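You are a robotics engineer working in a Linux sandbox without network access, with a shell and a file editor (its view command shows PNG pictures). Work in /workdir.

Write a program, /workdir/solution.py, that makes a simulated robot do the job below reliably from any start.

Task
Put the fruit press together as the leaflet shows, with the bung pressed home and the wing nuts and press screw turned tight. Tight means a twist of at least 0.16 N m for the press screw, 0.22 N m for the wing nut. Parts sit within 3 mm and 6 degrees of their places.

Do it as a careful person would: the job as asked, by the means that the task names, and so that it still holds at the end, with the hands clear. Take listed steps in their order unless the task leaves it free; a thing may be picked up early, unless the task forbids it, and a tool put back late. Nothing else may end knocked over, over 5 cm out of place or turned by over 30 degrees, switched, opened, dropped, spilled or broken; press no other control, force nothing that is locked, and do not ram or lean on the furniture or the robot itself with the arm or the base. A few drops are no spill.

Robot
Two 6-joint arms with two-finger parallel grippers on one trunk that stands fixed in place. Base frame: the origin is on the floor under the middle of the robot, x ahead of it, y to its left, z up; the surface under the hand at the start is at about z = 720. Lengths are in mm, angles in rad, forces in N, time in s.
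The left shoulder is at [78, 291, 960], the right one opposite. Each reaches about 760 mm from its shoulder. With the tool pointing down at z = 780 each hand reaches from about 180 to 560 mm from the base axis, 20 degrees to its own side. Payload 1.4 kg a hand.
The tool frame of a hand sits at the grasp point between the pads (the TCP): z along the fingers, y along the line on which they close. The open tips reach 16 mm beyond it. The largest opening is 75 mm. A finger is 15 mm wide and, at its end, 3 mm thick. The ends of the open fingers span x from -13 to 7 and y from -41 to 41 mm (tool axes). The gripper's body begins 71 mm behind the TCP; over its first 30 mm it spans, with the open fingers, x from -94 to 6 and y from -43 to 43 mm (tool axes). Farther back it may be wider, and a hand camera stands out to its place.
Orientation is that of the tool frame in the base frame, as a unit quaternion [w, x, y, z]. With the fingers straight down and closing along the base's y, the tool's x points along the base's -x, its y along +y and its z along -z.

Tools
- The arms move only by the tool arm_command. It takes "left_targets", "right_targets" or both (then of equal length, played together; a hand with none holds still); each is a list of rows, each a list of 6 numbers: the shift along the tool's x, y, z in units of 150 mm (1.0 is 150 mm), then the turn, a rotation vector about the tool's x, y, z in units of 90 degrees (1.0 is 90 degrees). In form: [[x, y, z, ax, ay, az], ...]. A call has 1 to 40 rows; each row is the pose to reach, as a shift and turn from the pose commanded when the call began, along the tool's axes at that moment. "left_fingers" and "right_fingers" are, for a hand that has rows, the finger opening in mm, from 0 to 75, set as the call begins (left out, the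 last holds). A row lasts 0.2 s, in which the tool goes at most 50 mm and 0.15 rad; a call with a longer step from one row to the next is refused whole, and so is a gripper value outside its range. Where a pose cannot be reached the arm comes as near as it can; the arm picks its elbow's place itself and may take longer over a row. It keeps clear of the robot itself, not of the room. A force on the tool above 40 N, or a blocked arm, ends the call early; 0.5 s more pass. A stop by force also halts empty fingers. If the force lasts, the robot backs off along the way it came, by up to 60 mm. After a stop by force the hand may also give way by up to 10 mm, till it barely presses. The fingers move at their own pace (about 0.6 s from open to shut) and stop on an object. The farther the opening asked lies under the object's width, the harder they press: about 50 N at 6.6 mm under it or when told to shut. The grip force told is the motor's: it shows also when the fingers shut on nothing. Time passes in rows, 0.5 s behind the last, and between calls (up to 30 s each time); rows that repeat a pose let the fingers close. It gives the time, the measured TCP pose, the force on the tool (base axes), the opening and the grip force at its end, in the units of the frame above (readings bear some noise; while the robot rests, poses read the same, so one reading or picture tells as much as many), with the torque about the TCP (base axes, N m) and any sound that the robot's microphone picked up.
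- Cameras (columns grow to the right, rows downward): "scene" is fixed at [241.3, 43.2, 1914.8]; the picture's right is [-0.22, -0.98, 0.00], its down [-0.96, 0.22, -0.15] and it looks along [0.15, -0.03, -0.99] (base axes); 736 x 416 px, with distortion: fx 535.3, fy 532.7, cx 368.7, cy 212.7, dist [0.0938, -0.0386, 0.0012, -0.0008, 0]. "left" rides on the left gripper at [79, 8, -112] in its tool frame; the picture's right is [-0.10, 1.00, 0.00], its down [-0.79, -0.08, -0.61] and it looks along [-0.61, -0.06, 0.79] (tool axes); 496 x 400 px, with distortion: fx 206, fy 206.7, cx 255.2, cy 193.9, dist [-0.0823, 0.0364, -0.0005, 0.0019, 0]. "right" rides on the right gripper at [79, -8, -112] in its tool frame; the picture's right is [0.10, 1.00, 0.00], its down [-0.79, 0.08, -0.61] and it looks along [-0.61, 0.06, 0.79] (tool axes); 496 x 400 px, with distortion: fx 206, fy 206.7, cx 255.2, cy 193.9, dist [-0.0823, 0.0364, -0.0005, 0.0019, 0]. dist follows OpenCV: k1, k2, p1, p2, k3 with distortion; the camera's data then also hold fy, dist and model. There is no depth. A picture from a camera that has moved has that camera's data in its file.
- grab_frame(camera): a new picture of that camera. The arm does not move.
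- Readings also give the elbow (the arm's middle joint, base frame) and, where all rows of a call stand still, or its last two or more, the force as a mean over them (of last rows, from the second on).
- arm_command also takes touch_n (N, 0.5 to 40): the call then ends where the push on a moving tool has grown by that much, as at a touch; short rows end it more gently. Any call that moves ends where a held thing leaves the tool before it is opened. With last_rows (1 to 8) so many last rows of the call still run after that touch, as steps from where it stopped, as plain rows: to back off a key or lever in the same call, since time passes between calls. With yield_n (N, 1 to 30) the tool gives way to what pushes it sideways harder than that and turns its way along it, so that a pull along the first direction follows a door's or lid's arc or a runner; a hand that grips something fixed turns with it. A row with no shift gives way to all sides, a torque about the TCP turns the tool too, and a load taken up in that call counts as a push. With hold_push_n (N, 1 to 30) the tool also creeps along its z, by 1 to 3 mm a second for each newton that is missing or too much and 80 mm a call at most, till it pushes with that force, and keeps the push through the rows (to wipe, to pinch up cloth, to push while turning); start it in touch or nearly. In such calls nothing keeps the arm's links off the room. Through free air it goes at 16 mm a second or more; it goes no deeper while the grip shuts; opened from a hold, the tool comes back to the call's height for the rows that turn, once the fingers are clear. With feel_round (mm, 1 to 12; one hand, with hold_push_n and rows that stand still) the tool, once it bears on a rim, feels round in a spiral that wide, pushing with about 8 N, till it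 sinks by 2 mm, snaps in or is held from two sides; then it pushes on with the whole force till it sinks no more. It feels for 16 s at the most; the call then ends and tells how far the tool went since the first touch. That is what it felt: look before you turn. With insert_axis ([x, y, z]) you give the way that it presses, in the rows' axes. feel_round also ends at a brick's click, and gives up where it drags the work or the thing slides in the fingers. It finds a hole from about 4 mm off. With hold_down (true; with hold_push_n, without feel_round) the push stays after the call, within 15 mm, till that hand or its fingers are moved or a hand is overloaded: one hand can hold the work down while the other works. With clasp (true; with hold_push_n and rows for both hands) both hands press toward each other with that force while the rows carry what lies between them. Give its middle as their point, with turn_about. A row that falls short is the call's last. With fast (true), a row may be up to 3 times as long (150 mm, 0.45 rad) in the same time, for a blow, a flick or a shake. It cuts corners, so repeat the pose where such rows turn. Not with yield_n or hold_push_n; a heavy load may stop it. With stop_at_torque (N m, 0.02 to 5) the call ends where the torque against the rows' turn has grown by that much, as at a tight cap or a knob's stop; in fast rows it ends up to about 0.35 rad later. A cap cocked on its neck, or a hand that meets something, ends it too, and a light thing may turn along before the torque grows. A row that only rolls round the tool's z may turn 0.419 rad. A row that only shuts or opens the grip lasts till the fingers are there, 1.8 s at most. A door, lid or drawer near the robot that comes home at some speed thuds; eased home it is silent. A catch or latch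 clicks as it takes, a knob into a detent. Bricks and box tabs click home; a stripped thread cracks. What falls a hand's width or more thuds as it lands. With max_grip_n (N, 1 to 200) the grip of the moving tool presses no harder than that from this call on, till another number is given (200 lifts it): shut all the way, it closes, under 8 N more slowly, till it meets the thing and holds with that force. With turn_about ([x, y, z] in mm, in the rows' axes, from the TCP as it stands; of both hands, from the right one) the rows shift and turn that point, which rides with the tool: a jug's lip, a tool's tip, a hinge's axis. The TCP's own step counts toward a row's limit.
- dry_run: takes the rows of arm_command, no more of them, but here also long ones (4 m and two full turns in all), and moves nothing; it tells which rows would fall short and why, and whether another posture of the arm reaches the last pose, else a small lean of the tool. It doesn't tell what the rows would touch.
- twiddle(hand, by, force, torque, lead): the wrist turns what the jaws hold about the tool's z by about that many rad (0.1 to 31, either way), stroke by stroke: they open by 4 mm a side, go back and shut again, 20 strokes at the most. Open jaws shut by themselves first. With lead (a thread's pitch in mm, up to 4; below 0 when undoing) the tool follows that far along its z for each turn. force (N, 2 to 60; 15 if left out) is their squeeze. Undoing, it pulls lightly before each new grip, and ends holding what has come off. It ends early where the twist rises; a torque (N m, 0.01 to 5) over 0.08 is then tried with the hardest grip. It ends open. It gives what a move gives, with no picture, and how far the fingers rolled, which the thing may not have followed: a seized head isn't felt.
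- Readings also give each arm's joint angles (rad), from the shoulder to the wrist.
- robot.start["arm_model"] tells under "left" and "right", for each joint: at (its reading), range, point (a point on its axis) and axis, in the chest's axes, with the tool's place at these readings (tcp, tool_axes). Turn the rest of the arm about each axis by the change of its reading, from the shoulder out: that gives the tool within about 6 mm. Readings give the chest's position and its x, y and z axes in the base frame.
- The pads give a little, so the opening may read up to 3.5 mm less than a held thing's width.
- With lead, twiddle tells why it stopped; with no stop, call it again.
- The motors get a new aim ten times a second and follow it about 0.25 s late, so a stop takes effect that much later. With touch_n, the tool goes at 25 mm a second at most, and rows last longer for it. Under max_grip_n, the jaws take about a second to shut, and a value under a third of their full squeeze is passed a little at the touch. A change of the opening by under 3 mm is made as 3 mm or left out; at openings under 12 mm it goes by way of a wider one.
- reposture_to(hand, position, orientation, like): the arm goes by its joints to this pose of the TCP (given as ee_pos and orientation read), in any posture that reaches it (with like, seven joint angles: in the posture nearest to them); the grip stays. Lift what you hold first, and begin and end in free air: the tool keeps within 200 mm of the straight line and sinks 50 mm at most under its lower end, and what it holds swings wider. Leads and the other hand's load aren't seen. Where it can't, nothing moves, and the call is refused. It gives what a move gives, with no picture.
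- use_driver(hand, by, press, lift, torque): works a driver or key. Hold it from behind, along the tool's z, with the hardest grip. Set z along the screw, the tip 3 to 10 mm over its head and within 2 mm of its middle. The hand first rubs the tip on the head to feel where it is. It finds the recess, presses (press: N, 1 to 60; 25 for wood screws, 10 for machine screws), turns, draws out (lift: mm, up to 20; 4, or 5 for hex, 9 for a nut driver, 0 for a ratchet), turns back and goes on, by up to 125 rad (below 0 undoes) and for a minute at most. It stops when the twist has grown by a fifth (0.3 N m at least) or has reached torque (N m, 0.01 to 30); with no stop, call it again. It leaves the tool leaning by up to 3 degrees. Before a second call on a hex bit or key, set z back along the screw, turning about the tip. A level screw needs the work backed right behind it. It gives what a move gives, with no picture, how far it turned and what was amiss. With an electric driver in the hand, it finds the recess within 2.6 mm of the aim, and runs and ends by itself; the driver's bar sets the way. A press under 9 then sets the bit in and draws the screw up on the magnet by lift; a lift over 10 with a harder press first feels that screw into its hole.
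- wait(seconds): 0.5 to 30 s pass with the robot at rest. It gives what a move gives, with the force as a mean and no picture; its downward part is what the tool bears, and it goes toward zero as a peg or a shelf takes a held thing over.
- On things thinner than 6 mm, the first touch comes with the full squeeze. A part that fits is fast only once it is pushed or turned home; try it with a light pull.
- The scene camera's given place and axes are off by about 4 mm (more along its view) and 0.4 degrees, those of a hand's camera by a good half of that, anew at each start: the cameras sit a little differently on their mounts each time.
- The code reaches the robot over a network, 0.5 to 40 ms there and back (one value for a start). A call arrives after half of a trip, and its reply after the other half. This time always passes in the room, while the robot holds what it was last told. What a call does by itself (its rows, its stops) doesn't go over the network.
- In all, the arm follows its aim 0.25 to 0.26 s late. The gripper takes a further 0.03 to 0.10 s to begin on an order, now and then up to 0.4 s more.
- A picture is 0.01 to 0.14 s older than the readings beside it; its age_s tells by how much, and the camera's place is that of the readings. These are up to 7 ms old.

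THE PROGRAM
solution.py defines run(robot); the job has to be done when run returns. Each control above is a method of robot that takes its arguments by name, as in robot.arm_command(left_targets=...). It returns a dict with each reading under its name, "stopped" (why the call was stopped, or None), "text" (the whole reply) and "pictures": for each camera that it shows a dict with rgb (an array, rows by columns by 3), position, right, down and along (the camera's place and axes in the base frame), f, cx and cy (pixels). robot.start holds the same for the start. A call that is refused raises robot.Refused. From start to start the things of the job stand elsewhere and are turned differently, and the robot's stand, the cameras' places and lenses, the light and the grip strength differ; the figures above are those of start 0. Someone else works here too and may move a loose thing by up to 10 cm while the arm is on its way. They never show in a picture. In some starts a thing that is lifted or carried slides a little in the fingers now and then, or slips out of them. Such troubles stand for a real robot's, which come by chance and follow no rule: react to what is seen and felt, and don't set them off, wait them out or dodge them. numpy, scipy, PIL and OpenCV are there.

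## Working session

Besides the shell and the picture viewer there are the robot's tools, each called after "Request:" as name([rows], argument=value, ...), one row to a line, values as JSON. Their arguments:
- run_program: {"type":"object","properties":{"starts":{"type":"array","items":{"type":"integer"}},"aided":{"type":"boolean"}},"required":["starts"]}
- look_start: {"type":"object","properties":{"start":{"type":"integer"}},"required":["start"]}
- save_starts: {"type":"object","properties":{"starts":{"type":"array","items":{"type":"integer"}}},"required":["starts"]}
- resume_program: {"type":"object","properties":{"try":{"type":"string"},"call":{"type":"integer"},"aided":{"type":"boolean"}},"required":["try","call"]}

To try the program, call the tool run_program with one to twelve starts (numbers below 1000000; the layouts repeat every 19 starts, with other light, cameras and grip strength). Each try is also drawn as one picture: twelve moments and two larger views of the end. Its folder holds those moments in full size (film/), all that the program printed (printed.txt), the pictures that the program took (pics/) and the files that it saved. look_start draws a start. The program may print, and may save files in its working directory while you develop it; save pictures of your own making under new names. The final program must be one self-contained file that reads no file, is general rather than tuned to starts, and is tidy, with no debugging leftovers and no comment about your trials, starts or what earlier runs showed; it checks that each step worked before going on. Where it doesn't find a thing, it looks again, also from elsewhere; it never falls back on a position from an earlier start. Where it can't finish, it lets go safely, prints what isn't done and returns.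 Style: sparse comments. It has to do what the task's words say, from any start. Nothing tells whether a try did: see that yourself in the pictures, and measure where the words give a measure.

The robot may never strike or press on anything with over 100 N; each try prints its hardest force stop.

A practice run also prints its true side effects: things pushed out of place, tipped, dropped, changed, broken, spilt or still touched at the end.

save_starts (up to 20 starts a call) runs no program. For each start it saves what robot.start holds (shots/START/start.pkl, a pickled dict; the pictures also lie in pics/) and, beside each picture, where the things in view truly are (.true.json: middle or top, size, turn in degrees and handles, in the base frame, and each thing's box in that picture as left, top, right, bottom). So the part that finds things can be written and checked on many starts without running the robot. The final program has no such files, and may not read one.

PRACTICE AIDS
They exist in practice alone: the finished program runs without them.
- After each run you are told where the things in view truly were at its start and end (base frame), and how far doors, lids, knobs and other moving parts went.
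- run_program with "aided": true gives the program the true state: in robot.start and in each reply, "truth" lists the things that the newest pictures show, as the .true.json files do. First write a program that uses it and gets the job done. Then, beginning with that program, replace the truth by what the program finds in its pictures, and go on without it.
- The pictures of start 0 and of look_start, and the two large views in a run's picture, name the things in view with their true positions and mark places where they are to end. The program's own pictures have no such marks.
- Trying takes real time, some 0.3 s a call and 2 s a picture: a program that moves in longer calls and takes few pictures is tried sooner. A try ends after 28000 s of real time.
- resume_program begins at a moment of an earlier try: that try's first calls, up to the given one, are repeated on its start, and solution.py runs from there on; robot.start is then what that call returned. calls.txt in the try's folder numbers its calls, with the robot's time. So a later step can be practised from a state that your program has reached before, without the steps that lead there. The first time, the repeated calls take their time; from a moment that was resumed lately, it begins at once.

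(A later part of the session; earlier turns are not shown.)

```bash
cd /workdir; cat src/c_shape.py
```

```text
# ---------------------------------------------------------------- the parts

class Part:
    """A part's edges for the cameras, its solids that hide things, its bulk and its holds."""

    def __init__(self, name, colour, period, face, weight=0.0):
        self.name, self.colour, self.period, self.weight = name, colour, period, weight
        self.points, self.tangents, self.cones, self.solids = [], [], [], []
        self.bulk, self.holds, self.pinches, self.twists, self.pitch = [], [], [], [], 0.0
        self.alike, self.telltale = [], np.zeros((0, 3))
        self.rests = [(np.eye(4), period, face)]
        self.frame = np.eye(4)

    def line(self, a, b, n):
        a, b = carry(self.frame, [a, b])
        self.points.append(a + np.outer(spaced(n), b - a))
        self.tangents.append(np.tile(unit(b - a), (n, 1)))

    def loop(self, corners, n):
        for a, b, k in zip(corners, np.roll(corners, -1, 0), np.resize(n, len(corners))):
            self.line(a, b, k)

    def circle(self, z, r, n, x=0.0, y=0.0):
        ring = ngon(1, n, 0.1)
        self.points.append(carry(self.frame, at_height(ring * r + [x, y], z)))
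        self.tangents.append(at_height(ring[:, ::-1] * [-1, 1], 0) @ self.frame[:3, :3].T)

    def solid(self, outline, z0, z1, top=None):
        top = outline if top is None else top
        self.solids.append(carry(self.frame, np.r_[at_height(outline, z0), at_height(top, z1)]))

    def prism(self, outline, z0, z1, around, upright):
        self.solid(outline, z0, z1)
        self.loop(at_height(outline, z0), around)
        self.loop(at_height(outline, z1), around)
        for corner in outline:
            self.line([*corner, z0], [*corner, z1], upright)

    def cone(self, z0, z1, r0, r1, n, x=0.0, y=0.0):
        self.solid(ngon(r0, 16) + [x, y], z0, z1, ngon(r1, 16) + [x, y])
        if n:
            self.cones.append((*carry(self.frame, [[x, y, z0], [x, y, z1]]), r0, r1, n))

    def box(self, w, h, z0, z1, x=0.0, y=0.0, corner=0.0, wall=1e3):
        centre = self.frame @ shift(x, y, (z0 + z1) / 2)
        self.bulk.append((centre, (w / 2, h / 2, (z1 - z0) / 2, corner, wall)))

    def drum(self, r, z0, z1, x=0.0, y=0.0, wall=1e3):
        self.box(2 * r, 2 * r, z0, z1, x, y, r, wall)

    def rod(self, r, z0, z1, n, ends, x=0.0, y=0.0):
        self.cone(z0, z1, r, r, n, x, y)
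        self.drum(r, z0, z1, x, y)
        for z, k in zip((z0, z1), ends):
            if k:
                self.circle(z, r, k, x, y)

    def slab(self, w, h, z0, z1, around, upright, x=0.0, y=0.0):
        self.prism(rect(w, h, x, y), z0, z1, around, upright)
        self.box(w, h, z0, z1, x, y)

    def hold(self, centre, yaws, width, cost=0.0):
        """The pads may close on centre, along each of these headings."""
        self.holds += [(self.frame @ pose(rz(yaw - 90), centre), width, cost) for yaw in yaws]

    def rest(self, R, period, face):
        """A way to lie on the table; face is the height at which it shows most."""
        corners = np.vstack(self.solids) @ R.T
        low, high = corners.min(0), corners.max(0)
        self.rests.append((pose(R, -np.r_[(low + high)[:2] / 2, low[2]]), period, face))

    def finish(self):
        self.points, self.tangents = np.vstack(self.points), np.vstack(self.tangents)
        self.planes = [np.unique(ConvexHull(v).equations.round(4), axis=0) for v in self.solids]
        self.centres = np.array([(v.min(0) + v.max(0)) / 2 for v in self.solids])
        self.radii = np.array([np.linalg.norm(v - c, axis=1).max() for v, c in zip(self.solids, self.centres)])
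        corners = np.vstack(self.solids)
        self.corners = corners[ConvexHull(corners).vertices]
        self.middle, self.halves = (corners.min(0) + corners.max(0)) / 2, np.ptp(corners, axis=0) / 2
        self.size = np.linalg.norm(corners - self.middle, axis=1).max()
        self.small, self.slim = bool(self.size < 30), np.sort(self.halves)[1] < 12
        rng, areas = np.random.default_rng(0), np.array([ConvexHull(v).area for v in self.solids])
        picks = rng.choice(len(areas), 60, p=areas / areas.sum())
        self.spots = np.array([rng.dirichlet(np.full(len(self.solids[k]), 0.15)) @ self.solids[k] for k in picks])
        return self

    def edges(self, eye):
        """Edge points and directions, with the outlines of round parts as seen from eye."""
        points, tangents = [self.points], [self.tangents]
        for a, b, r0, r1, n in self.cones:
            z = unit(b - a)
            height = (eye - a) @ z
            out = eye - a - height * z
            c = np.clip((r0 + (r1 - r0) * height / np.linalg.norm(b - a)) / np.linalg.norm(out), -1, 1)
            for side in (-1, 1):
                radial = c * unit(out) + side * np.sqrt(1 - c * c) * np.cross(z, unit(out))
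                p, q = a + r0 * radial, b + r1 * radial
                points.append(p + np.outer(spaced(n), q - p))
                tangents.append(np.tile(unit(q - p), (n, 1)))
        return np.vstack(points), np.vstack(tangents)

    def hides(self, eye, points):
        sight = points - eye
        near = pierced(sight, self.centres - eye, self.radii)
        hidden = np.zeros(len(points), bool)
        for k in np.flatnonzero(near.any(0)):
            rays, planes = np.flatnonzero(near[:, k] & ~hidden), self.planes[k]
            rate = sight[rays] @ planes[:, :3].T
            t = -(planes[:, :3] @ eye + planes[:, 3] + 0.3) / np.where(np.abs(rate) < 1e-9, 1e-9, rate)
            enter = np.where(rate <= -1e-9, t, 0).max(1, initial=0)
            hidden[rays] = enter < np.where(rate > -1e-9, t, 1).min(1, initial=1)
        return hidden


def pierced(sight, centres, radii):
    """Which lines of sight from the origin pass through which balls."""
    along = np.clip(unit(sight) @ centres.T, 0, np.linalg.norm(sight, axis=1)[:, None])
    return (centres ** 2).sum(1) + along * (along - 2 * unit(sight) @ centres.T) < radii ** 2


FLOOR, SHOULDER, BEAM_TOP, STUD_TOP = 26.0, 154.0, 169.5, 188.0
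POST, PIN, DRAIN = 100.0, 73.0, -76.4
SLOTS = [pose(rz(15 + 30 * k)) @ shift(56) for k in range(12)]
POCKETS = [shift(44 * i, 42 * j, 4) for i in (-1, 0, 1) for j in (1.5, 0.5, -0.5, -1.5)]
AROUND = np.arange(0, 180, 15)


def make_base():
    base = Part("base", "steel", 360, 30)
    base.rod(92.4, 19, FLOOR, 0, (48, 0))
    base.circle(37.5, 92.4, 48)
    base.circle(37.5, 88.7, 48)
    base.drum(92.4, 18, 37.5, wall=4)
    outer, inner = ngon(92.4, 24), ngon(88.7, 24)
    for k in range(24):
        base.solid(np.array([outer[k], outer[k - 1], inner[k], inner[k - 1]]), FLOOR, 37.5)
    base.circle(FLOOR, 6.5, 16, x=DRAIN)
    for y in (-PIN, 0, PIN):
        base.rod(3.1, FLOOR, FLOOR + 17, 3, (0, 0), y=y)
    for side in (-1, 1):
        base.rod(7, 16.5, SHOULDER, 16, (0, 8), y=side * POST)
        base.cone(SHOULDER, STUD_TOP - 4, 4, 4, 5, y=side * POST)
        base.cone(STUD_TOP - 4, STUD_TOP, 4, 2.5, 1, y=side * POST)
        base.circle(STUD_TOP, 2.5, 6, y=side * POST)
        base.drum(4, SHOULDER, STUD_TOP, y=side * POST)
        base.slab(46, 49.5, 0, 16.5, 6, 2, y=side * 94.75)
    base.slab(176, 41, 0, 15.5, [0, 6], 2)
    return base.finish()


def make_leaflet():
    leaflet = Part("leaflet", "cream", 360, 0)
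    leaflet.frame = pose(ry(30))
    leaflet.loop(np.array([[0, -210, 0], [0, 210, 0], [0, 210, 297], [0, -210, 297.0]]), [24, 16])
    for y, z in grid(np.arange(-175, 176, 70), [0, 100, 200]):
        leaflet.solid(rect(2, 76, 1, y), z - 4, z + 100)
    leaflet.box(60, 426, 0, 300, 28)
    return leaflet.finish()


def make_rack():
    rack = Part("rack", "brown", 180, 29)
    rack.slab(131.6, 175.7, 0, 29, 16, 3)
    return rack.finish()


def make_block():
    block = Part("block", "brown", 90, 45)
    block.slab(51.6, 51.6, 0, 50, 6, 5)
    block.circle(50, 7.3, 8)
    return block.finish()


def make_stave():
    stave = Part("stave", "wood", 180, 50)
    stave.slab(10, 20, 2, 96, [0, 2], 8)
    for z0, z1 in ((96, 98), (2, 0)):
        stave.solid(rect(10, 20), z0, z1, rect(7, 17))
        stave.loop(at_height(rect(7, 17), z1), [2, 5])
    stave.box(7, 17, 0, 98)
    stave.hold((0, 0, 88), [90], 20)
    stave.hold((0, 0, 88), [0], 10)
    for x in (-2.5, 2.5):
        stave.hold((x, 0, 86), [90], 20, 0.5)
    stave.rests = []
    stave.rest(ry(90), 180, 9)
    stave.rest(rx(90), 180, 15)
    return stave.finish()


def make_beam():
    beam = Part("cross beam", "red", 180, 14, 2.6)
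    beam.slab(232, 32, 0, 15.5, [24, 4], 2)
    beam.rod(14.1, 15.5, 26, 1, (0, 20))
    beam.circle(26, 7.2, 12)
    for x in (-POST, POST):
        beam.circle(15.5, 4.6, 12, x=x)
    beam.hold((0, 0, 10), [90], 32)
    beam.pinches = [(shift(x, 0, 10), 32, abs(x) / 50) for x in (-85, -65, -45, -25, 25, 45, 65, 85)]
    return beam.finish()


def make_cage():
    cage = Part("basket cage", "red", 180, 45, 2.6)
    slope = np.tan(np.radians(15))
    rib = np.array([[50.5, 10.7], [61.4, 10.7]])
    rib = np.r_[rib, (rib[::-1] * [1, -1]) @ rz(30)[:2, :2].T]
    for k in range(12):
        cage.frame = pose(rz(15 + 30 * k))
        for z0, z1 in ((0, 13), (59.7, 72)):
            cage.solid(rib, z0, z1)
            for a, b in ((47, 50.5), (61.4, 65.1)):
                cage.solid(np.array([[a, -a * slope], [a, a * slope], [b, b * slope], [b, -b * slope]]), z0, z1)
            for r, z in itertools.product((47, 65.1), (z0, z1)):
                cage.line([r, -r * slope, z], [r, r * slope, z], 2)
            cage.loop(at_height(rect(10.9, 21.4, 55.95), z1 - 0.5), [1, 2])
        if k % 3 == 2:
            cage.prism(rib, 13, 59.7, 0, 4)
        cage.hold((56, 0, 66), [0], 18.1)
    cage.frame, cage.alike = np.eye(4), list(pose(rz([30, 60, 90, 120, 150])))
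    cage.drum(66.5, 0, 72, wall=19.5)
    for x in (-PIN, PIN):
        cage.rod(9, 0, 6, 0, (12, 12), x=x)
        cage.circle(6, 4.5, 12, x=x)
    lug = at_height(ngon(6.8, 12)[[-3, -2, -1, 0, 1, 2, 3]] + [PIN, 0], 6.5)
    cage.telltale = np.r_[lug, lug * [-1, -1, 1]]
    return cage.finish()


def make_strainer():
    strainer = Part("strainer disc", "steel", 0, 4, 0.8)
    strainer.rod(45.3, 0, 3.4, 0, (0, 48))
    strainer.rod(17, 3.4, 20, 3, (20, 20))
    strainer.circle(20, 3.8, 10)
    strainer.hold((0, 0, 14), AROUND, 34)
    return strainer.finish()


def make_ram():
    ram = Part("press ram", "wood", 0, 15, 1.0)
    ram.rod(45.4, 0, 15.6, 2, (40, 40))
    ram.rod(14.8, 15.6, 88, 10, (0, 20))
    ram.hold((0, 0, 76), AROUND, 29.6)
    return ram.finish()


def make_bung():
    bung = Part("bung", "cream", 0, 12)
    profile = ((0, 4.8), (1.5, 6.1), (7.2, 6.1), (7.3, 9), (11, 9), (14.7, 7.2), (21.6, 7.2), (25.4, 9), (31.6, 9))
    for ((z0, r0), (z1, r1)), n in zip(zip(profile, profile[1:]), (0, 3, 0, 2, 2, 3, 2, 3)):
        bung.cone(z0, z1, r0, r1, n)
    for z, r, n in ((0, 4.8, 10), (7.2, 9, 14), (31.6, 8.6, 14)):
        bung.circle(z, r, n)
    bung.drum(6.1, 0, 7.2)
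    bung.drum(9, 7.2, 31.6)
    bung.hold((0, 0, 27.5), AROUND, 18)
    bung.rests, bung.alike = [], [pose(rx(180), z * UP) for z in (31.6, 38.8)]
    bung.rest(ry(90), 360, 11)
    return bung.finish()


def make_nut():
    nut = Part("wing nut", "brass", 180, 12)
    nut.rod(8.4, 0, 11, 3, (14, 14))
    nut.circle(0, 4.5, 8)
    nut.circle(11, 4.5, 8)
    wing = np.array([[9, 0.5], [20, 11], [20, 18], [17, 21], [12, 19.3], [7, 10.5]])
    for yaw in (0, 180):
        nut.frame = pose(rz(yaw) @ rx(90))
        nut.prism(wing, -1.8, 1.8, [5, 3, 2, 3, 4, 0], 0)
        nut.box(9, 16, -1.8, 1.8, 15.5, 13)
        nut.hold((0, 5.5, 5), [90], 11)
    nut.frame = np.eye(4)
    nut.hold((0, 0, 14.5), [0], 40)
    nut.alike = list(pose(rz([-30, -15, 15, 30])))
    nut.twists, nut.pitch = [(pose(rz(90), 15 * UP), 40), (shift(z=9), 16.8)], 1.25
    nut.rest(rx(125), 360, 9)
    nut.rest(rx(90), 360, 10)
    return nut.finish()


def make_screw():
    screw = Part("press screw", "black", 180, 96, 1.0)
    screw.rod(4.7, 0, 24, 8, (8, 0))
    screw.rod(6, 24, 80, 6, (0, 0))
    screw.rod(10.8, 80, 102, 4, (16, 16))
    screw.hold((0, 0, 92), [90], 21.6)
    screw.hold((0, 0, 62), [0], 12, 3.0)
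    screw.twists, screw.pitch = [(shift(z=92), 21.6)], 3.0
    for yaw in (0, 180):
        screw.frame = pose(rz(yaw) @ ry(90), (0, 0, 92.4))
        screw.rod(6.4, 10, 42, 8, (0, 10))
    screw.frame, screw.rests = np.eye(4), []
    screw.rest(rx(86), 360, 12)
    return screw.finish()


class Thing:
    """A part in the room. It may ride on another thing or in a hand."""

    def __init__(self, part, local=None, holder=None):
        self.part, self.local, self.holder = part, local, holder
        self.last_seen = self.last_place = None
        self.sought = False

    @property
    def found(self):
        return self.local is not None and (not isinstance(self.holder, Thing) or self.holder.found)

    @property
    def pose(self):
        return self.local if self.holder is None else self.holder.pose @ self.local

    @property
    def resting(self):
        """Its pose, or the one from which it was taken."""
        return Thing(self.part, *self.last_place).pose if isinstance(self.holder, Arm) else self.pose

    @property
    def middle(self):
        return carry(self.pose, self.part.middle)

    @property
    def corners(self):
        return carry(self.pose, self.part.corners)

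    def put(self, where, holder=None):
        self.holder = holder
        self.local = where if holder is None else inv(holder.pose) @ where

    def hand_to(self, holder, local):
        if not isinstance(self.holder, Arm):
            self.last_place = self.local, self.holder
        self.local, self.holder = local, holder

    def lose(self):
        self.last_seen, self.sought = self.middle, False
        self.hand_to(None, None)

    def rides(self, other):
        return self is other or isinstance(self.holder, Thing) and self.holder.rides(other)
```

```bash
cd /workdir; sed -n 262,302p src/f_plan.py; cat src/d_arm.py
```

```text
            elif i and taste:
                table[1, i] += np.concatenate([taste(arm, puts[i] @ poses) for arm in arms])
        if not holder:
            table[0, 0] = first_guess(takes[0], stops[0])
        checked = table >= NO_WAY
        if holder:
            table[0, 1:, n - 1::n] = NO_WAY
            table[0, 0, arms.index(holder) * n + n - 1] = 0
        holding = np.tile(costs, len(arms)) + 2.0
        for _ in range(400):
            reached, chains = np.where(np.arange(len(stops)), NO_WAY, 0.0), []
            for _ in range(3 if middles else 1):
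                lifted = reached[:, None] + table[0]
                held = lifted.min(0) + holding
                total = held + table[1]
                reached = total.min(1)
                chains.append((np.where(ends, reached, 2 * NO_WAY), total, lifted))
            last = int(np.argmin([chain[0].min() for chain in chains]))
            cost, i = chains[last][0].min(), chains[last][0].argmin()
            if cost >= NO_WAY:
                return None
            sure = True
            for _, total, lifted in chains[last::-1]:
                g, end = total[i].argmin(), i
                i = lifted[:, g].argmin()
                merit = lifted[i] + holding + table[1, end]
                for side, row in ((0, i), (1, end)):
                    if not checked[side, row, g]:
                        sure = False
                        batch = np.argsort(np.where(checked[side, row], 2 * NO_WAY, merit))[:120]
                        batch = batch[~checked[side, row, batch] & (merit[batch] < NO_WAY)]
                        checked[side, row, batch] = True
                        for k, arm in enumerate(arms):
                            own = batch[batch // n == k]
                            tools = (takes, puts)[side][row] @ poses[own % n]
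                            gaps = widths[own % n] + (stops[row].spare if side else stops[0].spare)
                            table[side, row, own] += self.crowd_cost(arm, tools, gaps, stops[row], [thing])
            if sure:
                dbg("plan", thing.part.name, float(cost), "carries", last + 1, arms[g // n], "tilts", tilt_of(takes[0] @ poses[g % n]), tilt_of(puts[end] @ poses[g % n]), "width", widths[g % n], "to", puts[end])
                return cost, arms[g // n], poses[g % n], widths[g % n], stops[end]
        return None


# ---------------------------------------------------------------- the arms

STIFFNESS = np.array([80.0, 80.0, 80.0, 9.5, 9.5, 9.5])
FRICTION = np.radians([0.38, 0.42, 0.42, 0.61, 0.68, 0.65])
# Angles for each N m of load: the friction that it adds, and by how much the motors overbear it.
RUB = np.radians([0.107, 0.107, 0.107, 0.55, 0.8, 0.7])
YIELD = np.radians([0, 0.018, 0.035, 0.05, 0.64, 0])
TRAIL = np.radians([0.2, 0.07, 0.03, 0.04, 0.1, 0.06])
PLAY = np.radians([0, 0, 0, 0.13, 0.12, 0.2])
FLEX = np.radians([0, 0, 0, 0.42, 0, 0])
DROOP = np.radians([0, 0.3, 0.1, 0, 0, 0])


def finger_balls():
    """x, y, z and radius, with y from the pad."""
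    balls = []
    for z in (14.5, 11, 7, 3, -2, -8, -15, -24, -35, -47):
        r = np.interp(-z, [-16, 0, 20, 40, 55], [2.6, 5, 12, 20, 26]) / 2
        far = np.interp(-z, [-16, 0, 18, 35, 48], [-5, -15, -35, -60, -94])
        n = min(int((8 - far) / (2 * r)) + 1, 5)
        balls += [(x, r, z, r) for x in np.linspace(far + r, 8 - r, n)]
    return np.array(balls)


FINGER = np.r_[finger_balls(), [(x, 17, -68, 15) for x in (-80, -55, -30, -5)]]
PALM = np.array([(x, y, -74, 15) for x in (-80, -55, -30, -5) for y in (-32, -11, 11, 32)]
                + [(-44, 0, z, 33) for z in (-105, -130, -155)])


def camera_pose(picture):
    axes = np.array([picture["right"], picture["down"], picture["along"]]).T
    return pose(Rotation.from_matrix(axes).as_matrix(), picture["position"])


class Mount:
    """The fixed camera's error of place, learnt from what it sees."""

    jitter = spread(0.05, 0.05, 0.05, 0.003, 0.003, 0.003)
    correction = np.eye(4)

    def __init__(self, picture):
        self.side = "scene"
        self.given = camera_pose(picture)
        self.errors, self.tone = np.zeros(6), None
        self.doubt = np.diag(np.r_[4, 4, 6, np.radians([0.3] * 3)] ** 2)

    def camera(self, q, errors):
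        return displaced(self.given, errors)


class Arm:
    """An arm with soft joints. Its errors of stand, joints and camera are learnt from its pictures."""

    jitter = spread(0.8, 0.8, 0.8, 0.12, 0.12, 0.12)

    def __init__(self, robot, side):
        self.robot, self.side = robot, side
        self.sign = 1 if side == "left" else -1
        self.chain = Chain(robot.start, side)
        self.errors, self.doubt = np.radians(-0.75) * np.eye(17)[4], self.first_doubt()
        self.way, self.slack, self.sag = np.zeros(6), np.zeros(6), np.zeros(6)
        self.friction, self.heard = FRICTION.copy(), []
        self.note(robot.start)
        self.aim = self.motors.copy()
        self.lens = inv(self.chain.fk(self.motors)) @ camera_pose(robot.start["pictures"][side])
        x, y, z = self.lens[:3, 3]
        self.stalk = np.array([(s * x, y, z - 9, 8) for s in (0, 0.2, 0.4, 0.6, 0.8)] + [(x + 8, y, z - 9, 17)])
        self.correction = np.eye(4)
        self.cargo, self.held_gap, self.held_at, self.mishaps = None, 0.0, None, 0
        self.aligned, self.tone, self.other = False, None, None

    def first_doubt(self):
        """The covariance of the errors. Their shifts of the tool cancel where it stands ahead of the shoulder."""
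        ahead, angles = np.array([430.0, 0, -110]), [5, 8, 9, 10]
        levers = self.chain.jacobian(self.chain.ik(pose(pointing(0, 0), self.chain.shoulder + ahead)))[:3]
        sizes = np.r_[2, 2, 2.5, np.radians([0.35, 0.35, 0.35, 0.15, 0.25, 2.4, 1.6, 2.6]), 2, 2, 2, np.radians([0.15] * 3)]
        causes = np.diag(sizes)
        causes[:3, angles] = -np.c_[np.cross(UP, ahead), levers[:, 3:]] * sizes[angles]
        return causes @ causes.T

    def note(self, reply):
        q = np.array(reply[self.side + "_joint angles"])[JOINTS]
        J, rounding = self.chain.jacobian(q)[:3], reply[self.side + "_ee_pos"] - self.chain.fk(q)[:3, 3]
        self.motors = q + J.T @ np.linalg.solve(J @ J.T + 5e3 * np.eye(3), rounding)
        self.gap, self.squeeze = reply[self.side + "_finger_gap"], reply[self.side + "_gripper_force"]
        self.force = np.array(reply.get(self.side + "_mean force", reply[self.side + "_contact_force"]))
        self.torque = np.array(reply[self.side + "_ft_torque"])
        self.heard += [reply["heard"]] if reply.get("heard") else []

    @property
    def q(self):
        return self.motors - TRAIL * self.slack

    @property
    def pose(self):
        return self.tool(self.q)

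    @property
    def foot(self):
        """The middle of the underside of the held thing, in the tool frame."""
        return self.cargo.local[:3, 3]

    def stand(self, errors):
        centre = pose(p=self.chain.shoulder)
        return centre @ nudge(errors[:6]) @ inv(centre)

    def bend(self, q, errors):
        load = self.chain.loads(q)
        return np.r_[0, errors[6:11]] + DROOP + FLEX * load + PLAY * np.tanh(load / 0.05)

    def camera(self, q, errors):
        return self.stand(errors) @ self.chain.fk(q + self.bend(q, errors)) @ self.lens @ nudge(errors[11:])

    def tool(self, q):
        return self.correction @ self.stand(self.errors) @ self.chain.fk(q + self.bend(q, self.errors))

    def solve(self, goals, exact=True):
        links = self.chain.ik(inv(self.correction @ self.stand(self.errors)) @ goals)
        q = links - np.r_[0, self.errors[6:11]]
        for _ in range(2 * exact):
            q = links - self.bend(q, self.errors)
        return q

    def elbow_room(self, q):
        """How far the elbow is from nearly straight, both as it reads and as it really is."""
        swing, bend = self.chain.hand * q[..., 0], q[..., 2] + self.chain.crook
        farther = (self.errors[0] * np.cos(swing) + self.errors[1] * np.sin(swing)) * (1 / self.chain.links).sum()
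        return np.minimum(bend, np.arccos(np.clip(np.cos(bend) + farther, -1, 1))) - 0.18

    def margin(self, q):
        """The least angle left to a joint's end."""
        low, high = self.chain.limits.T
        return np.minimum(np.minimum(q - low, high - q).min(-1), self.elbow_room(q))

    def hand_balls(self, gap):
        """Balls that fill the hand, in the tool frame, for one or more openings."""
        half = np.asarray(gap, float)[..., None, None] / 2
        finger = FINGER + half * [0, 1, 0, 0]
        fixed = np.broadcast_to(np.r_[PALM, self.stalk], finger.shape[:-2] + (len(PALM) + len(self.stalk), 4))
        return np.concatenate([finger, finger * [1, -1, 1, 1], fixed], -2)

    def link_balls(self, q):
        _, points, axes = self.chain.frames(q)
        shoulder, elbow, wrist, yaw, roll = (points[..., j, :] for j in range(1, 6))
        motor = yaw + 0.8 * axes[..., 4, :] * ((yaw - roll) * axes[..., 4, :]).sum(-1, keepdims=True)
        centres = [a + t * (b - a) for a, b in ((shoulder, elbow), (elbow, wrist)) for t in (0.2, 0.4, 0.6, 0.8, 1)]
        centres = carry(self.stand(self.errors), np.stack(centres + [(wrist + yaw) / 2, motor, roll], -2))
        return np.concatenate([centres, np.full(centres.shape[:-1] + (1,), 42.0)], -1)

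    def balls(self, q, gap, tools=None):
        hand = self.hand_balls(gap)
        centres = carry(self.tool(q) if tools is None else tools, hand[..., :3])
        radii = np.broadcast_to(hand[..., 3:], centres.shape[:-1] + (1,))
        return np.concatenate([np.concatenate([centres, radii], -1), self.link_balls(q)], -2)

    def send(self, aims, fingers=None, **options):
        """Plays joint aims as rows."""
        poses, aims = [self.chain.fk(self.aim)], np.clip(aims, *(self.chain.limits + [0.01, -0.01]).T)
        for goal in self.chain.fk(aims):
            step = offset(inv(poses[-1]) @ goal)
            n = int(max(np.linalg.norm(step[:3]) / 48, np.linalg.norm(step[3:]) / 0.145)) + 1
            poses += list(between(poses[-1], goal, np.arange(1, n + 1) / n))
        if fingers is not None:
            options[self.side + "_fingers"] = float(np.clip(fingers, 0, 75))
        for i in range(0, len(poses) - 1, 40):
            rows = offset(inv(poses[i]) @ np.array(poses[i + 1:i + 41])) / np.repeat([150, np.pi / 2], 3)
            try:
                reply = self.robot.arm_command(**{self.side + "_targets": rows.tolist()}, **options)
            except self.robot.Refused:
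                reply = {"stopped": True}
            if reply["stopped"] or any("reach" in key for key in reply):
                self.reset()
                self.other.reset()
                raise Failed("the arm was stopped")
            self.note(reply)
        self.aim = aims[-1]

    def reset(self):
        """A stop drops the aims of both arms. This gives the arm a known aim again, where it is."""
        self.note(self.robot.wait(seconds=0.5))
        self.aim, self.way = self.motors.copy(), np.zeros(6)
        here = self.chain.fk(self.aim)
        with contextlib.suppress(self.robot.Refused):
            self.note(self.robot.reposture_to(
                hand=self.side, position=here[:3, 3].tolist(), like=np.insert(self.aim, 2, 0).tolist(),
                orientation=np.roll(Rotation.from_matrix(here[:3, :3]).as_quat(), 1).tolist()))

    def strain(self, path, point, force):
        """By how much the joints' aims must lead for a point of the tool to bear on something."""
        levers = self.chain.jacobian(path, carry(self.chain.fk(path), [point])[:, 0])
        return (1e-3 * np.asarray(force)[..., None] * levers[:, :3]).sum(1) / STIFFNESS

    def follow(self, path, push=None, free=True, rest=1, **options):
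        """Goes through joint poses, one a row, leading the joints by their friction, the load and the push."""
        path = np.array(path)
        strain = self.strain(path, *push) if push else np.zeros_like(path)
        if self.cargo:
            strain += self.strain(path, carry(self.cargo.local, self.cargo.part.middle), self.cargo.part.weight * UP)
        path, strain = (np.r_[rows, [rows[-1]] * rest] for rows in (path, strain))
        before, loads = self.motors, self.chain.loads(path)
        aims = path + self.sag + strain - YIELD * loads
        leads = self.friction + TRAIL + RUB * np.abs(strain * STIFFNESS - loads)
        for aim, lead, step in zip(aims, leads, np.diff(path, axis=0, prepend=[self.q])):
            self.way = np.clip(self.way + step / 0.001, -1, 1)
            aim += self.way * lead
        recent = np.r_[[self.q], path][-rest - 6:]
        travelled = np.abs(recent[-1] - recent[0]) > 0.015
        self.send(aims, **options)
        self.slack = np.where(travelled, self.way, np.clip(self.slack + (self.motors - before) / TRAIL, -1, 1))
        dbg_weigh(self, path, travelled, free)
        if free:
            short = np.clip(path[-1] - self.q, -0.015, 0.015) * (np.abs(self.way) > 0.99)
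            self.sag = np.clip(0.9 * self.sag + 0.3 * short, -0.012, 0.012)
            self.friction += 0.06 * travelled * self.way * short

    def sweep(self, corners, pace=40.0, **options):
        """Goes through corners in joint space, easing in and out."""
        corners = np.array([self.q, *corners])
        fine = np.vstack([np.linspace(a, b, 12, endpoint=False) for a, b in zip(corners, corners[1:])] + [corners[-1:]])
        poses = self.chain.fk(fine)
        steps = offset(inv(poses[:-1]) @ poses[1:])
        rows = np.maximum(np.linalg.norm(steps[:, :3], axis=1), 300 * np.linalg.norm(steps[:, 3:], axis=1)) / pace
        length = np.r_[0, np.cumsum(rows + 1e-9)]
        n = int(length[-1] + 2.5)
        speed = np.minimum(1, np.minimum((np.arange(n) + 1) / 2, (n - np.arange(n)) / 3.5))
        marks = np.cumsum(speed) / speed.sum() * length[-1]
        self.follow(np.transpose([np.interp(marks, length, joint) for joint in fine.T]), **options)

    def line(self, goal, pace=12.0, **options):
        """Goes straight to the goal, but keeps within reach."""
        n = 4 + int(6 * np.linalg.norm(displacement(self.pose, goal)[3:]))
        poses = between(self.pose, goal, np.arange(1, n + 1) / n)
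        inward = unit((self.chain.shoulder - goal[:3, 3]) * [1, 1, 0])
        for _ in range(80):
            path = self.solve(poses)
            far = self.elbow_room(path) < 0.03
            if not far.any():
                break
            poses[far, :3, 3] += inward
        self.sweep(np.clip(path, *self.chain.limits.T), pace, **options)

    def miss(self, goal, point=(0, 0, 0)):
        return carry(goal, point) - carry(self.pose, point)

    def settle(self, goal, within=0.8, point=(0, 0, 0), tries=4, free=True):
        """Creeps on till the point of the tool is where the goal has it."""
        for _ in range(tries):
            error = np.r_[self.miss(goal, point), displacement(self.pose, goal)[3:]] * np.repeat([1, 80], 3)
            if np.linalg.norm(error[:2]) < within and np.abs(error[2:]).max() < 2 * within:
                return
            J = self.chain.jacobian(self.q, carry(self.pose, point)) * np.repeat([1, 80], 3)[:, None]
            options = []
            for used in itertools.product((False, True), repeat=6):
                step = np.zeros(6)
                step[list(used)] = np.linalg.lstsq(J[:, list(used)], error, rcond=None)[0]
                left = ((error - J @ step) ** 2 @ [1, 1, 0.25, 1, 1, 1]
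                        + (0.002 * J[:, list(used)]).T ** 2 @ [1, 1, 0.25, 1, 1, 1] @ np.ones(sum(used)))
                options.append((left, step))
            step = min(options, key=lambda option: option[0])[1]
            if not step.any():
                return
            self.way[step == 0] *= 0.5
            self.follow([self.q + step], free=free, rest=2)

    def relax(self, fingers=None, **options):
        """Takes the spring out of the joints."""
        self.way = np.zeros(6)
        self.send([self.motors + self.sag - YIELD * self.chain.loads(self.q)] * 2, fingers, **options)

    def fingers(self, opening, **options):
        self.send([self.aim], opening, **options)
```

```bash
cd /workdir; cat src/e_vision.py
```

```text
# ---------------------------------------------------------------- pictures

# Brightness, red to green and green to blue, as logarithms against the table: middle and spread.
COLOURS = {
    "steel": ((0.55, -0.145, -0.15), (0.5, 0.06, 0.06)),
    "brown": ((-0.7, 0.22, 0.2), (0.4, 0.09, 0.14)),
    "wood": ((-0.1, 0.17, 0.34), (0.5, 0.08, 0.11)),
    "red": ((-0.4, 0.8, 0.0), (0.9, 0.35, 0.2)),
    "black": ((-0.7, -0.11, -0.12), (0.45, 0.07, 0.07)),
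    "brass": ((0.2, 0.06, 0.55), (0.9, 0.09, 0.22)),
    "cream": ((0.85, -0.12, -0.02), (0.35, 0.06, 0.07)),
}
WORK_AREA = (240.0, 770.0, -560.0, 620.0)


def around(point, half):
    return point[0] - half, point[0] + half, point[1] - half, point[1] + half


class View:
    def __init__(self, picture, mount, q, balls):
        self.mount, self.q, self.balls, self.correction = mount, q, balls, mount.correction
        self.pose = self.camera(mount.errors)
        self.focal = np.array([picture["f"], picture.get("fy", picture["f"])])
        self.centre = np.array([picture["cx"], picture["cy"]], float)
        self.dist = np.array(picture.get("dist", np.zeros(5)), float)
        self.rgb = cv2.GaussianBlur(picture["rgb"].astype(np.float32), (0, 0), 0.6)
        self.root = np.sqrt(self.rgb + 10)
        self.size = np.array(self.rgb.shape[1::-1])
        self.maps = {}

    def camera(self, errors):
        return self.correction @ self.mount.camera(self.q, errors)

    @property
    def eye(self):
        return self.pose[:3, 3]

    def project(self, points):
        local = (points - self.eye) @ self.pose[:3, :3]
        depth = np.maximum(local[..., 2], 1e-3)
        x, y = (np.clip(local[..., i] / depth, -2, 2) for i in (0, 1))
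        k1, k2, p1, p2, k3 = self.dist
        r = x * x + y * y
        g = np.maximum(1 + r * (k1 + r * (k2 + r * k3)), 0.7) + 2 * (p1 * y + p2 * x)
        return np.stack([x * g + p2 * r, y * g + p1 * r], -1) * self.focal + self.centre

    def inside(self, uv):
        return ((uv > 3) & (uv < self.size - 4)).all(-1)

    def open_to(self, points):
        """Which points are in the picture and not behind an arm."""
        clear = self.inside(self.project(points))
        balls = carry(self.pose, self.balls[:, :3]) - self.eye
        clear[clear] = ~pierced(points[clear] - self.eye, balls, self.balls[:, 3]).any(1)
        return clear

    def sample(self, image, uv, method=cv2.INTER_LINEAR):
        uv = uv.astype(np.float32)
        return np.concatenate([cv2.remap(image, uv[i:i + 30000], None, method) for i in range(0, len(uv), 30000)])

    def pixel_size(self, point):
        return np.linalg.norm(point - self.eye) / self.focal[0]

    def table_tone(self):
        table = at_height(grid(np.arange(290, 660, 15), np.arange(-400, 500, 15)), TABLE)
        return np.median(np.log(self.sample(self.rgb, self.project(table[self.open_to(table)])[None])[0] + 8), 0)

    def colour(self, name):
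        """How much each pixel looks like the colour, 0 to 1."""
        if "tone" not in self.maps:
            logs = np.log(self.rgb + 8) - self.mount.tone
            self.maps["tone"] = logs @ np.float32([[1 / 3, 1, 0], [1 / 3, -1, 1], [1 / 3, 0, -1]])
        if name not in self.maps:
            middle, width = np.float32(COLOURS[name])
            self.maps[name] = np.exp(-0.25 * (((self.maps["tone"] - middle) / width) ** 2).sum(2) ** 1.5)
        return self.maps[name]

    def grain(self, blur):
        """The direction of the edge at each pixel, as a vector at twice its angle."""
        if blur not in self.maps:
            gx, gy = (cv2.Sobel(self.root, -1, i, 1 - i) / 8 for i in (1, 0))
            tensor = np.dstack([(gx * gx - gy * gy).sum(2), 2 * (gx * gy).sum(2), (gx * gx + gy * gy).sum(2)])
            tensor /= tensor[..., 2:] + 0.12
            self.maps[blur] = cv2.GaussianBlur(tensor[..., :2], (0, 0), blur)
        return self.maps[blur]

    def normals(self, points, tangents):
        along = unit(self.project(points + 0.5 * tangents) - self.project(points))
        return along[..., ::-1] * [-1, 1]

    def support(self, points, normals, blur):
        """Summed agreement of the picture with each set of edge points."""
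        grain = self.sample(self.grain(blur), self.project(points).reshape(-1, points.shape[-2], 2))
        nx, ny = np.moveaxis(normals, -1, 0)
        grain = grain.reshape(points.shape[:-1] + (2,))
        return (grain[..., 0] * (nx * nx - ny * ny) + grain[..., 1] * 2 * nx * ny).sum(-1)

    def match(self, uv, normals, reach):
        """How far along its normal the nearest clear edge lies from each point, and how clear it is."""
        steps = np.arange(-reach - 1.5, reach + 1.51, 0.5)
        lines = uv[:, None] + normals[:, None] * steps[:, None]
        along = normals[:, None, ::-1] * [1, -1]
        profile = sum(self.sample(self.root, lines + k * along, cv2.INTER_CUBIC) for k in (-1, 0, 1)) / 3
        slope = np.linalg.norm(profile[:, 2:] - profile[:, :-2], axis=2)
        peak = (slope[:, 1:-1] >= slope[:, 2:]) & (slope[:, 1:-1] > slope[:, :-2])
        merit = peak * np.minimum(slope[:, 1:-1], 1.5) * np.exp(-(steps[2:-2] / reach) ** 2)
        i, j = np.arange(len(uv)), merit.argmax(1) + 1
        a, b, c = slope[i, j - 1], slope[i, j], slope[i, j + 1]
        fine = np.clip(0.25 * (a - c) / np.minimum(a - 2 * b + c, -1e-6), -0.5, 0.5)
        return steps[j + 1] + fine, peak.any(1) * np.clip((b - 0.15) / 0.5, 0, 1)


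class Room:
    """What stands where, and the fitting of that to pictures."""

    def __init__(self, arms):
        self.arms, self.things, self.area = arms, [], WORK_AREA

    def add(self, part, local=None, holder=None):
        self.things.append(Thing(part, local, holder))
        return self.things[-1]

    def known(self):
        return [thing for thing in self.things if thing.found]

    def hidden(self, eye, points, things):
        hidden = np.zeros(len(points), bool)
        if things:
            poses = np.array([thing.pose for thing in things])
            middles = carry(poses, [[thing.part.middle] for thing in things])[:, 0]
            near = pierced(points - eye, middles - eye, np.array([thing.part.size for thing in things]))
            for thing, M, rays in zip(things, inv(poses), near.T):
                rays = rays & ~hidden
                if rays.any():
                    hidden[rays] = thing.part.hides(carry(M, eye), carry(M, points[rays]))
        return hidden

    def covered(self, view, points, things=None):
        covered = ~view.open_to(points)
        covered[~covered] = self.hidden(view.eye, points[~covered], self.known() if things is None else things)
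        return covered

    def outline(self, view, things):
        """The edge points of things that the view shows, their directions and whose they are."""
        points, tangents, owners = [np.zeros((0, 3))], [np.zeros((0, 3))], [np.zeros(0, int)]
        for k, thing in enumerate(things):
            M = thing.pose
            p, t = thing.part.edges(carry(inv(M), view.eye))
            points.append(carry(M, p))
            tangents.append(t @ M[:3, :3].T)
            owners.append(np.full(len(p), k))
        points, tangents, owners = np.vstack(points), np.vstack(tangents), np.concatenate(owners)
        shown = ~self.covered(view, points) & (np.abs((unit(points - view.eye) * tangents).sum(1)) < 0.985)
        return points[shown], tangents[shown], owners[shown]

    def family(self, thing):
        return [other for other in self.known() if other.rides(thing)]

    def agreement(self, views, *things):
        """How well the views bear the things out, 0 to 1, and how many edge points they show of them."""
        hits, count = 0.0, 0
        for view in views:
            points, tangents, _ = self.outline(view, things)
            if len(points):
                normals = view.normals(points, tangents)
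                gap, weight = view.match(view.project(points), normals, 1.5)
                grain = view.sample(view.grain(0.5), view.project(points)[None])[0]
                lined_up = (grain * np.c_[normals[:, 0] ** 2 - normals[:, 1] ** 2, 2 * normals.prod(1)]).sum(1)
                hits += ((weight > 0.05) * (lined_up > 0.5 * np.linalg.norm(grain, axis=1)) * np.exp(-(gap / 0.9) ** 4)).sum()
                count += len(points)
        return hits / (count + 3), count

    def hues(self, views, thing, spots, screens):
        """For each spot of the thing that the screens leave in sight, how much it has the thing's colour."""
        values, spots = [], carry(thing.pose, spots)
        for view in views if len(spots) else []:
            shown = spots[~self.covered(view, spots, screens)]
            if len(shown):
                values += list(view.sample(view.colour(thing.part.colour), view.project(shown)[None])[0])
        return np.array(values)

    def tint(self, views, thing):
        values = self.hues(views, thing, thing.part.spots, [other for other in self.known() if other is not thing])
        return values.sum() / (len(values) + 1)

    def shade(self, views, point):
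        """How bright a small spot is against the surface round it, as a logarithm."""
        probes, ratios = point + at_height(np.r_[ngon(2, 4), ngon(10, 8)], 0), [0.0]
        for view in views:
            if view.open_to(probes).all():
                light = np.log(view.sample(view.rgb, view.project(probes)[None])[0].mean(1) + 8)
                ratios.append(light[:4].mean() - np.median(light[4:]))
        return np.mean(ratios)

    def adjust(self, views, movers, marks=(), reaches=(3, 2, 1.5), learn=False):
        """Fits the movers (thing: spread) to the views. With marks, things that stay, it fits the cameras too."""
        things = [t for t in self.known() if t in marks or any(t.rides(mover) for mover in movers)]
        cameras = learn or bool(marks)
        mounts = list(dict.fromkeys(view.mount for view in views)) if cameras else []
        bases = {**movers, **{m: np.linalg.cholesky(m.doubt) for m in mounts},
                 **{view: view.mount.jitter for view in views if cameras}}
        ends = np.cumsum([basis.shape[1] for basis in bases.values()])
        slot = {key: slice(end - basis.shape[1], end) for (key, basis), end in zip(bases.items(), ends)}
        x, first = np.zeros(ends[-1]), {thing: thing.pose for thing in movers}
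        links = {view: np.zeros((6, len(x))) for view in views}
        given = {view: view.camera(view.mount.errors) for view in views}
        for view in views if cameras else []:
            probes = [view.camera(view.mount.errors + 0.01 * d) for d in bases[view.mount].T]
            links[view][:, slot[view.mount]] = 100 * displacement(given[view], np.array(probes)).T
            links[view][:, slot[view]] = bases[view]
        if cameras:
            stack = np.vstack([links[view] / np.repeat([1, 0.003], 3)[:, None] for view in views])
            moved = np.concatenate([displacement(given[view], view.pose) / np.repeat([1, 0.003], 3) for view in views])
            x = np.linalg.solve(stack.T @ stack + 1e-3 * np.eye(len(x)), stack.T @ moved)

        def apply():
            for thing, basis in movers.items():
                thing.put(displaced(first[thing], basis @ x[slot[thing]]), thing.holder)
            for view in views if cameras else []:
                errors = view.mount.errors + bases[view.mount] @ x[slot[view.mount]]
                view.pose = displaced(view.camera(errors), bases[view] @ x[slot[view]])

        information = np.eye(len(x))
        for reach in reaches:
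            found = {}
            for view in views:
                points, tangents, owners = self.outline(view, things)
                if len(points):
                    uv, normals = view.project(points), view.normals(points, tangents)
                    gap, weight = view.match(uv, normals, reach)
                    local = inv(np.array([t.pose for t in things]))[owners] @ np.c_[points, np.ones(len(uv))][..., None]
                    found[view] = local, owners, uv + normals * gap[:, None], normals, weight
            for _ in range(2):
                information, pull = np.eye(len(x)), -x
                poses = np.array([thing.pose for thing in things])
                for view, (local, owners, target, normals, weight) in found.items():
                    points = (poses[owners] @ local)[:, :3, 0]
                    uv = view.project(points)
                    gap = ((target - uv) * normals).sum(1)
                    rate = np.stack([((view.project(points + d) - uv) * normals).sum(1) for d in 0.1 * np.eye(3)], 1) * 10
                    J = -np.c_[rate, np.cross(points - view.eye, rate)] @ links[view]
                    for thing, basis in movers.items():
                        own = np.array([t.rides(thing) for t in things])[owners]
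                        J[own, slot[thing]] = np.c_[rate, np.cross(points - thing.pose[:3, 3], rate)][own] @ basis
                    w = weight / (1 + (gap / (0.3 * reach)) ** 2) ** 2 / 0.6 ** 2
                    information = information + J.T @ (J * w[:, None])
                    pull = pull + J.T @ (w * gap)
                x = x + np.linalg.solve(information, pull)
                apply()
        doubt = np.linalg.inv(information)
        for mount in mounts if learn else []:
            mount.errors = mount.errors + bases[mount] @ x[slot[mount]]
            mount.doubt = bases[mount] @ doubt[slot[mount], slot[mount]] @ bases[mount].T

    def swivel(self, view, things, limit):
        """Turns the view's camera, by up to limit degrees, to where it best shows the things."""
        for half, step, blur in ((limit, 0.9, 2.5), (1.0, 0.33, 1.0)):
            points, tangents, _ = self.outline(view, things)
            if len(points) < 30:
                return
            thin = len(points) // 160 + 1
            points, tangents = points[::thin], tangents[::thin]
            spins = turn(np.radians(grid(span(half, step), span(half, step), span(half, 2 * step))) @ view.pose[:3, :3].T)
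            scores = view.support((points - view.eye) @ spins + view.eye, view.normals(points, tangents), blur)
            view.pose = pose(spins[scores.argmax()] @ view.pose[:3, :3], view.eye)

    def choose(self, views, thing, poses, blur):
        """Puts the thing at the one of these poses that the views bear out best."""
        moves, scores = poses @ inv(thing.pose), np.zeros(len(poses))
        for view in views:
            points, tangents, _ = self.outline(view, self.family(thing))
            if len(points) > 5:
                thin = len(points) // 100 + 1
                for i in range(0, len(poses), 1500):
                    M = moves[i:i + 1500]
                    moved = carry(M, points[::thin])
                    normals = view.normals(moved, tangents[::thin] @ np.swapaxes(M[:, :3, :3], 1, 2))
                    scores[i:i + 1500] += view.support(moved, normals, blur)
        if scores.any():
            thing.put(poses[scores.argmax()], thing.holder)

    def best_views(self, views, point, size, n=3):
        """The views that show the place most closely."""
        probes = point + np.r_[at_height(ngon(0.6 * size, 6), 0), [12 * UP]]
        merits = [(~self.covered(view, probes)).mean() ** 2 / view.pixel_size(point) for view in views]
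        return [views[i] for i in np.argsort(merits)[::-1][:n] if merits[i] > 0]

    def silhouette(self, view, things):
        mask = np.zeros(view.rgb.shape[:2], np.uint8)
        for thing in things:
            for solid in thing.part.solids:
                corners = carry(thing.pose, solid)
                if ((corners - view.eye) @ view.pose[:3, 2]).min() > 20:
                    cv2.fillConvexPoly(mask, cv2.convexHull(np.int32(view.project(corners).round())), 1)
        return mask

    def vacant(self, view):
        """The pixels that show none of the known things."""
        return np.float32(1 - cv2.dilate(self.silhouette(view, self.known()), np.ones((3, 3))))

    def spill(self, view, thing):
        """How much the thing's colour goes on beyond its outline."""
        gaps = cv2.distanceTransform(1 - self.silhouette(view, [thing]), cv2.DIST_L2, 3)
        pixel = view.pixel_size(thing.middle)
        band = (gaps > 1.5 + 2 / pixel) & (gaps < 3 + 9 / pixel) & (self.vacant(view) > 0)
        return view.colour(thing.part.colour)[band].sum() / (band.sum() + 10)

    def hints(self, views, thing, area, level):
        """Places in the area where the colours suggest the thing, best first, each with a way to lie."""
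        (x0, y0), (x1, y1) = np.maximum(area, self.area)[::2], np.minimum(area, self.area)[1::2]
        step = 1.5 if thing.part.small else 3.0
        xs, ys = np.arange(x0, max(x1, x0 + 20), step), np.arange(y0, max(y1, y0 + 20), step)
        places, hints = grid(xs, ys), []
        masks = [self.vacant(view) if level == TABLE else np.ones_like(view.rgb[..., 0]) for view in views]
        for rest, period, face in thing.part.rests:
            points = at_height(places, level + face)
            coarse = points.reshape(len(xs), len(ys), 3)[2::4, 2::4]
            total, weights = 0.0, 5e-2
            for view, mask in zip(views, masks):
                shown = np.float32(view.open_to(coarse.reshape(-1, 3))).reshape(coarse.shape[:2])
                if shown.any():
                    uv = view.project(points).reshape(len(xs), len(ys), 2)
                    weight = cv2.resize(shown, uv.shape[1::-1]) * view.sample(mask, uv) / view.pixel_size(points.mean(0))
                    total, weights = total + weight * view.sample(view.colour(thing.part.colour), uv), weights + weight
            if np.ndim(total) == 0:
                break
            plan, best = np.float32(total / weights), np.zeros((len(xs), len(ys)), np.float32)
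            half = int(thing.part.size / step) + 8
            for yaw in np.arange(0, period or 1, 15):
                mask = np.zeros((2 * half + 1,) * 2, np.uint8)
                for solid in thing.part.solids:
                    corners = carry(pose(rz(yaw)) @ rest, solid)[:, 1::-1] / step + half
                    cv2.fillConvexPoly(mask, cv2.convexHull(np.int32(corners.round())), 1)
                ring = cv2.dilate(mask, np.ones((11, 11))) - cv2.dilate(mask, np.ones((3, 3)))
                best = np.maximum(best, cv2.filter2D(plan, -1, np.float32(mask / mask.sum() - 0.8 * ring / ring.sum())))
            peaks = np.flatnonzero((best == cv2.dilate(best, np.ones((13, 13)))) & (best > 0.06))
            hints += [(best.flat[i], places[i], rest, period) for i in peaks]
        return [hint[1:] for hint in sorted(hints, key=lambda hint: -hint[0])]

    def try_at(self, views, thing, place, rest, period, level, half):
        """Tries all turns and small shifts of the thing about a place, and leaves it at the best."""
        pixel = min(view.pixel_size(np.r_[place, level]) for view in views)
        step = max(1.5 * pixel, half / 5)
        shifts = at_height(grid(span(half, step), span(half, step)), 0)
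        turns = span(15, min(15, np.degrees(1.5 * step / thing.part.size))) if period else np.zeros(1)
        best = (-np.inf,)
        for yaw in np.arange(0, period or 1, 30):
            thing.put(pose(rz(yaw), (*place, level)) @ rest)
            centre, scores, count = np.r_[place, level], 0.0, 15
            for view in views:
                points, tangents, _ = self.outline(view, self.family(thing))
                if len(points):
                    thin = len(points) // 120 + 1
                    spun = (points[::thin] - centre) @ np.swapaxes(rz(turns), 1, 2) + centre
                    normals = view.normals(spun, tangents[::thin] @ np.swapaxes(rz(turns), 1, 2))
                    scores = scores + view.support(spun[:, None] + shifts[:, None], normals[:, None], 1.0)
                    count += spun.shape[1]
            if count > 15 and scores.max() / count > best[0]:
                i, j = np.unravel_index(scores.argmax(), scores.shape)
                best = scores.max() / count, pose(rz(yaw + turns[i]), centre + shifts[j]) @ rest
        if len(best) > 1:
            thing.put(best[1])

    def merit(self, views, thing):
        fit, count = self.agreement(views, thing)
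        colour = self.tint(views, thing) - (2 * self.spill(views[0], thing) if thing.part.slim else 0)
        return fit * np.clip(0.5 + colour / 0.4, 0, 1) * min(1.0, count / 50 if len(views) > 1 else count / 25)

    def evidence(self, view, thing, unseen=1.0):
        """How well edges and colour bear the thing out, if the view shows enough of it."""
        fit, count = self.agreement([view], thing)
        return fit + min(self.tint([view], thing), 0.2) if count > 15 else unseen

    def absent(self, view, thing):
        """Whether the view plainly shows the thing's place without it."""
        others, place = [other for other in self.known() if not other.rides(thing)], thing.local
        if self.covered(view, carry(thing.pose, thing.part.spots), others).mean() > 0.3 or self.tint([view], thing) > 0.08:
            return False
        fit = self.agreement([view], thing)[0]
        self.adjust([view], {thing: spread(3, 3, 1, az=3)}, reaches=(6, 4, 2))
        fit, thing.local = max(fit, self.agreement([view], thing)[0] - 0.1), place
        return fit < 0.2

    def refine(self, views, thing, reaches=(3, 2, 1.5)):
        """Fits a thing that rests on something level, also in the turns that look alike, and tells how well it fits."""
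        freedom = np.c_[spread(4, 4, 0.4, az=8), spread_about(thing.pose, thing.pose, az=5 * thing.part.small)]
        self.adjust(views, {thing: freedom}, reaches=reaches)
        first, floor, results = thing.pose, thing.corners[:, 2].min(), []
        shifts = pose(p=at_height(grid(span(5, 1), span(5, 1)), 0))
        for other in [None] + [np.eye(4)] * thing.part.small + thing.part.alike:
            if other is not None:
                thing.put(first @ other, thing.holder)
                if thing.corners[:, 2].min() < floor - 1:
                    continue
                if thing.part.small:
                    self.choose(views, thing, shifts @ thing.pose, 1.0)
                self.adjust(views, {thing: freedom}, reaches=reaches)
            fit, count = self.agreement(views, thing)
            signs = self.hues(views, thing, thing.part.telltale, self.known()) - 0.3
            stays = other is None or np.trace(other) > 3.99
            results.append(((fit - 0.3) * count + 8 * signs.sum() + 30 * self.tint(views, thing) + 5 * stays, thing.local))
        dbg("  alike", np.array([result[0] for result in results])) if thing.part.alike else None
        thing.local = max(results, key=lambda result: result[0])[1]
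        return self.merit(views, thing)

    def search(self, views, thing, area=WORK_AREA, level=TABLE, least=0.42, shun=()):
        """Looks for the thing, unless it is borne out best where it is. If it isn't found, it keeps no place."""
        best, known = (least, None), thing.pose if thing.found else None
        thing.local = thing.holder = None
        taken = self.known()
        hints = [hint for hint in self.hints(views, thing, area, level)
                 if self.room_at(np.r_[hint[0], level + 5], taken) > 0
                 and all(np.linalg.norm(hint[0] - place[:2]) > 15 for place in shun)]
        for hint in [None] * (known is not None) + hints[:3 + 2 * len(thing.part.rests)]:
            if best[0] > 0.62 and (len(thing.part.rests) == 1 or np.linalg.norm(hint[0] - best[1][:2, 3]) > 25):
                continue
            thing.local = None
            near = self.best_views(views, np.r_[hint[0] if hint else known[:2, 3], level + 15], thing.part.size)
            if not near:
                continue
            if hint:
                self.try_at(near, thing, *hint, level, 6 + thing.part.size / 8)
            else:
                thing.put(known)
            merit = self.refine(near, thing) + 0.03 * (hint is None)
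            dbg("  try", thing, merit)
            if merit > best[0] and self.room_at(carry(thing.pose, thing.part.spots), taken) > -1.5:
                best = merit, thing.pose
        thing.local = best[1]
        return thing.found

    def reconsider(self, view, thing, least):
        """Looks for a loose thing anew, in all its ways to lie, where it is taken to be."""
        level, place = thing.corners[:, 2].min(), thing.local
        if not self.search([view], thing, around(thing.middle, 30 + thing.part.size / 2), level if level > TABLE + 8 else TABLE, least):
            thing.local = place
            return False
        return True

    def room_at(self, points, things):
        points = np.atleast_2d(points)
        return self.clearance(np.c_[points, np.zeros(len(points))], things, floor=False)

    def clearance(self, balls, things, cap=40.0, floor=True):
        """The least distance of each set of balls from the things and the table."""
        flat = balls.reshape(-1, 4)
        gaps = np.minimum(flat[:, 2] - flat[:, 3] - TABLE, cap) if floor else np.full(len(flat), cap)
        for thing in things:
            reach = thing.part.size + cap + flat[:, 3]
            near = np.flatnonzero(((flat[:, :3] - thing.middle) ** 2).sum(1) < reach ** 2)
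            for frame, (hx, hy, hz, corner, wall) in thing.part.bulk if len(near) else []:
                x, y, z = (np.abs(carry(inv(thing.pose @ frame), flat[near, :3])) - [hx - corner, hy - corner, hz]).T
                side = np.hypot(np.maximum(x, 0), np.maximum(y, 0)) + np.minimum(np.maximum(x, y), 0) - corner
                side = np.maximum(side, -side - wall)
                gap = np.hypot(np.maximum(side, 0), np.maximum(z, 0)) + np.minimum(np.maximum(side, z), 0)
                gaps[near] = np.minimum(gaps[near], gap - flat[near, 3])
        return gaps.reshape(balls.shape[:-1]).min(-1)
```

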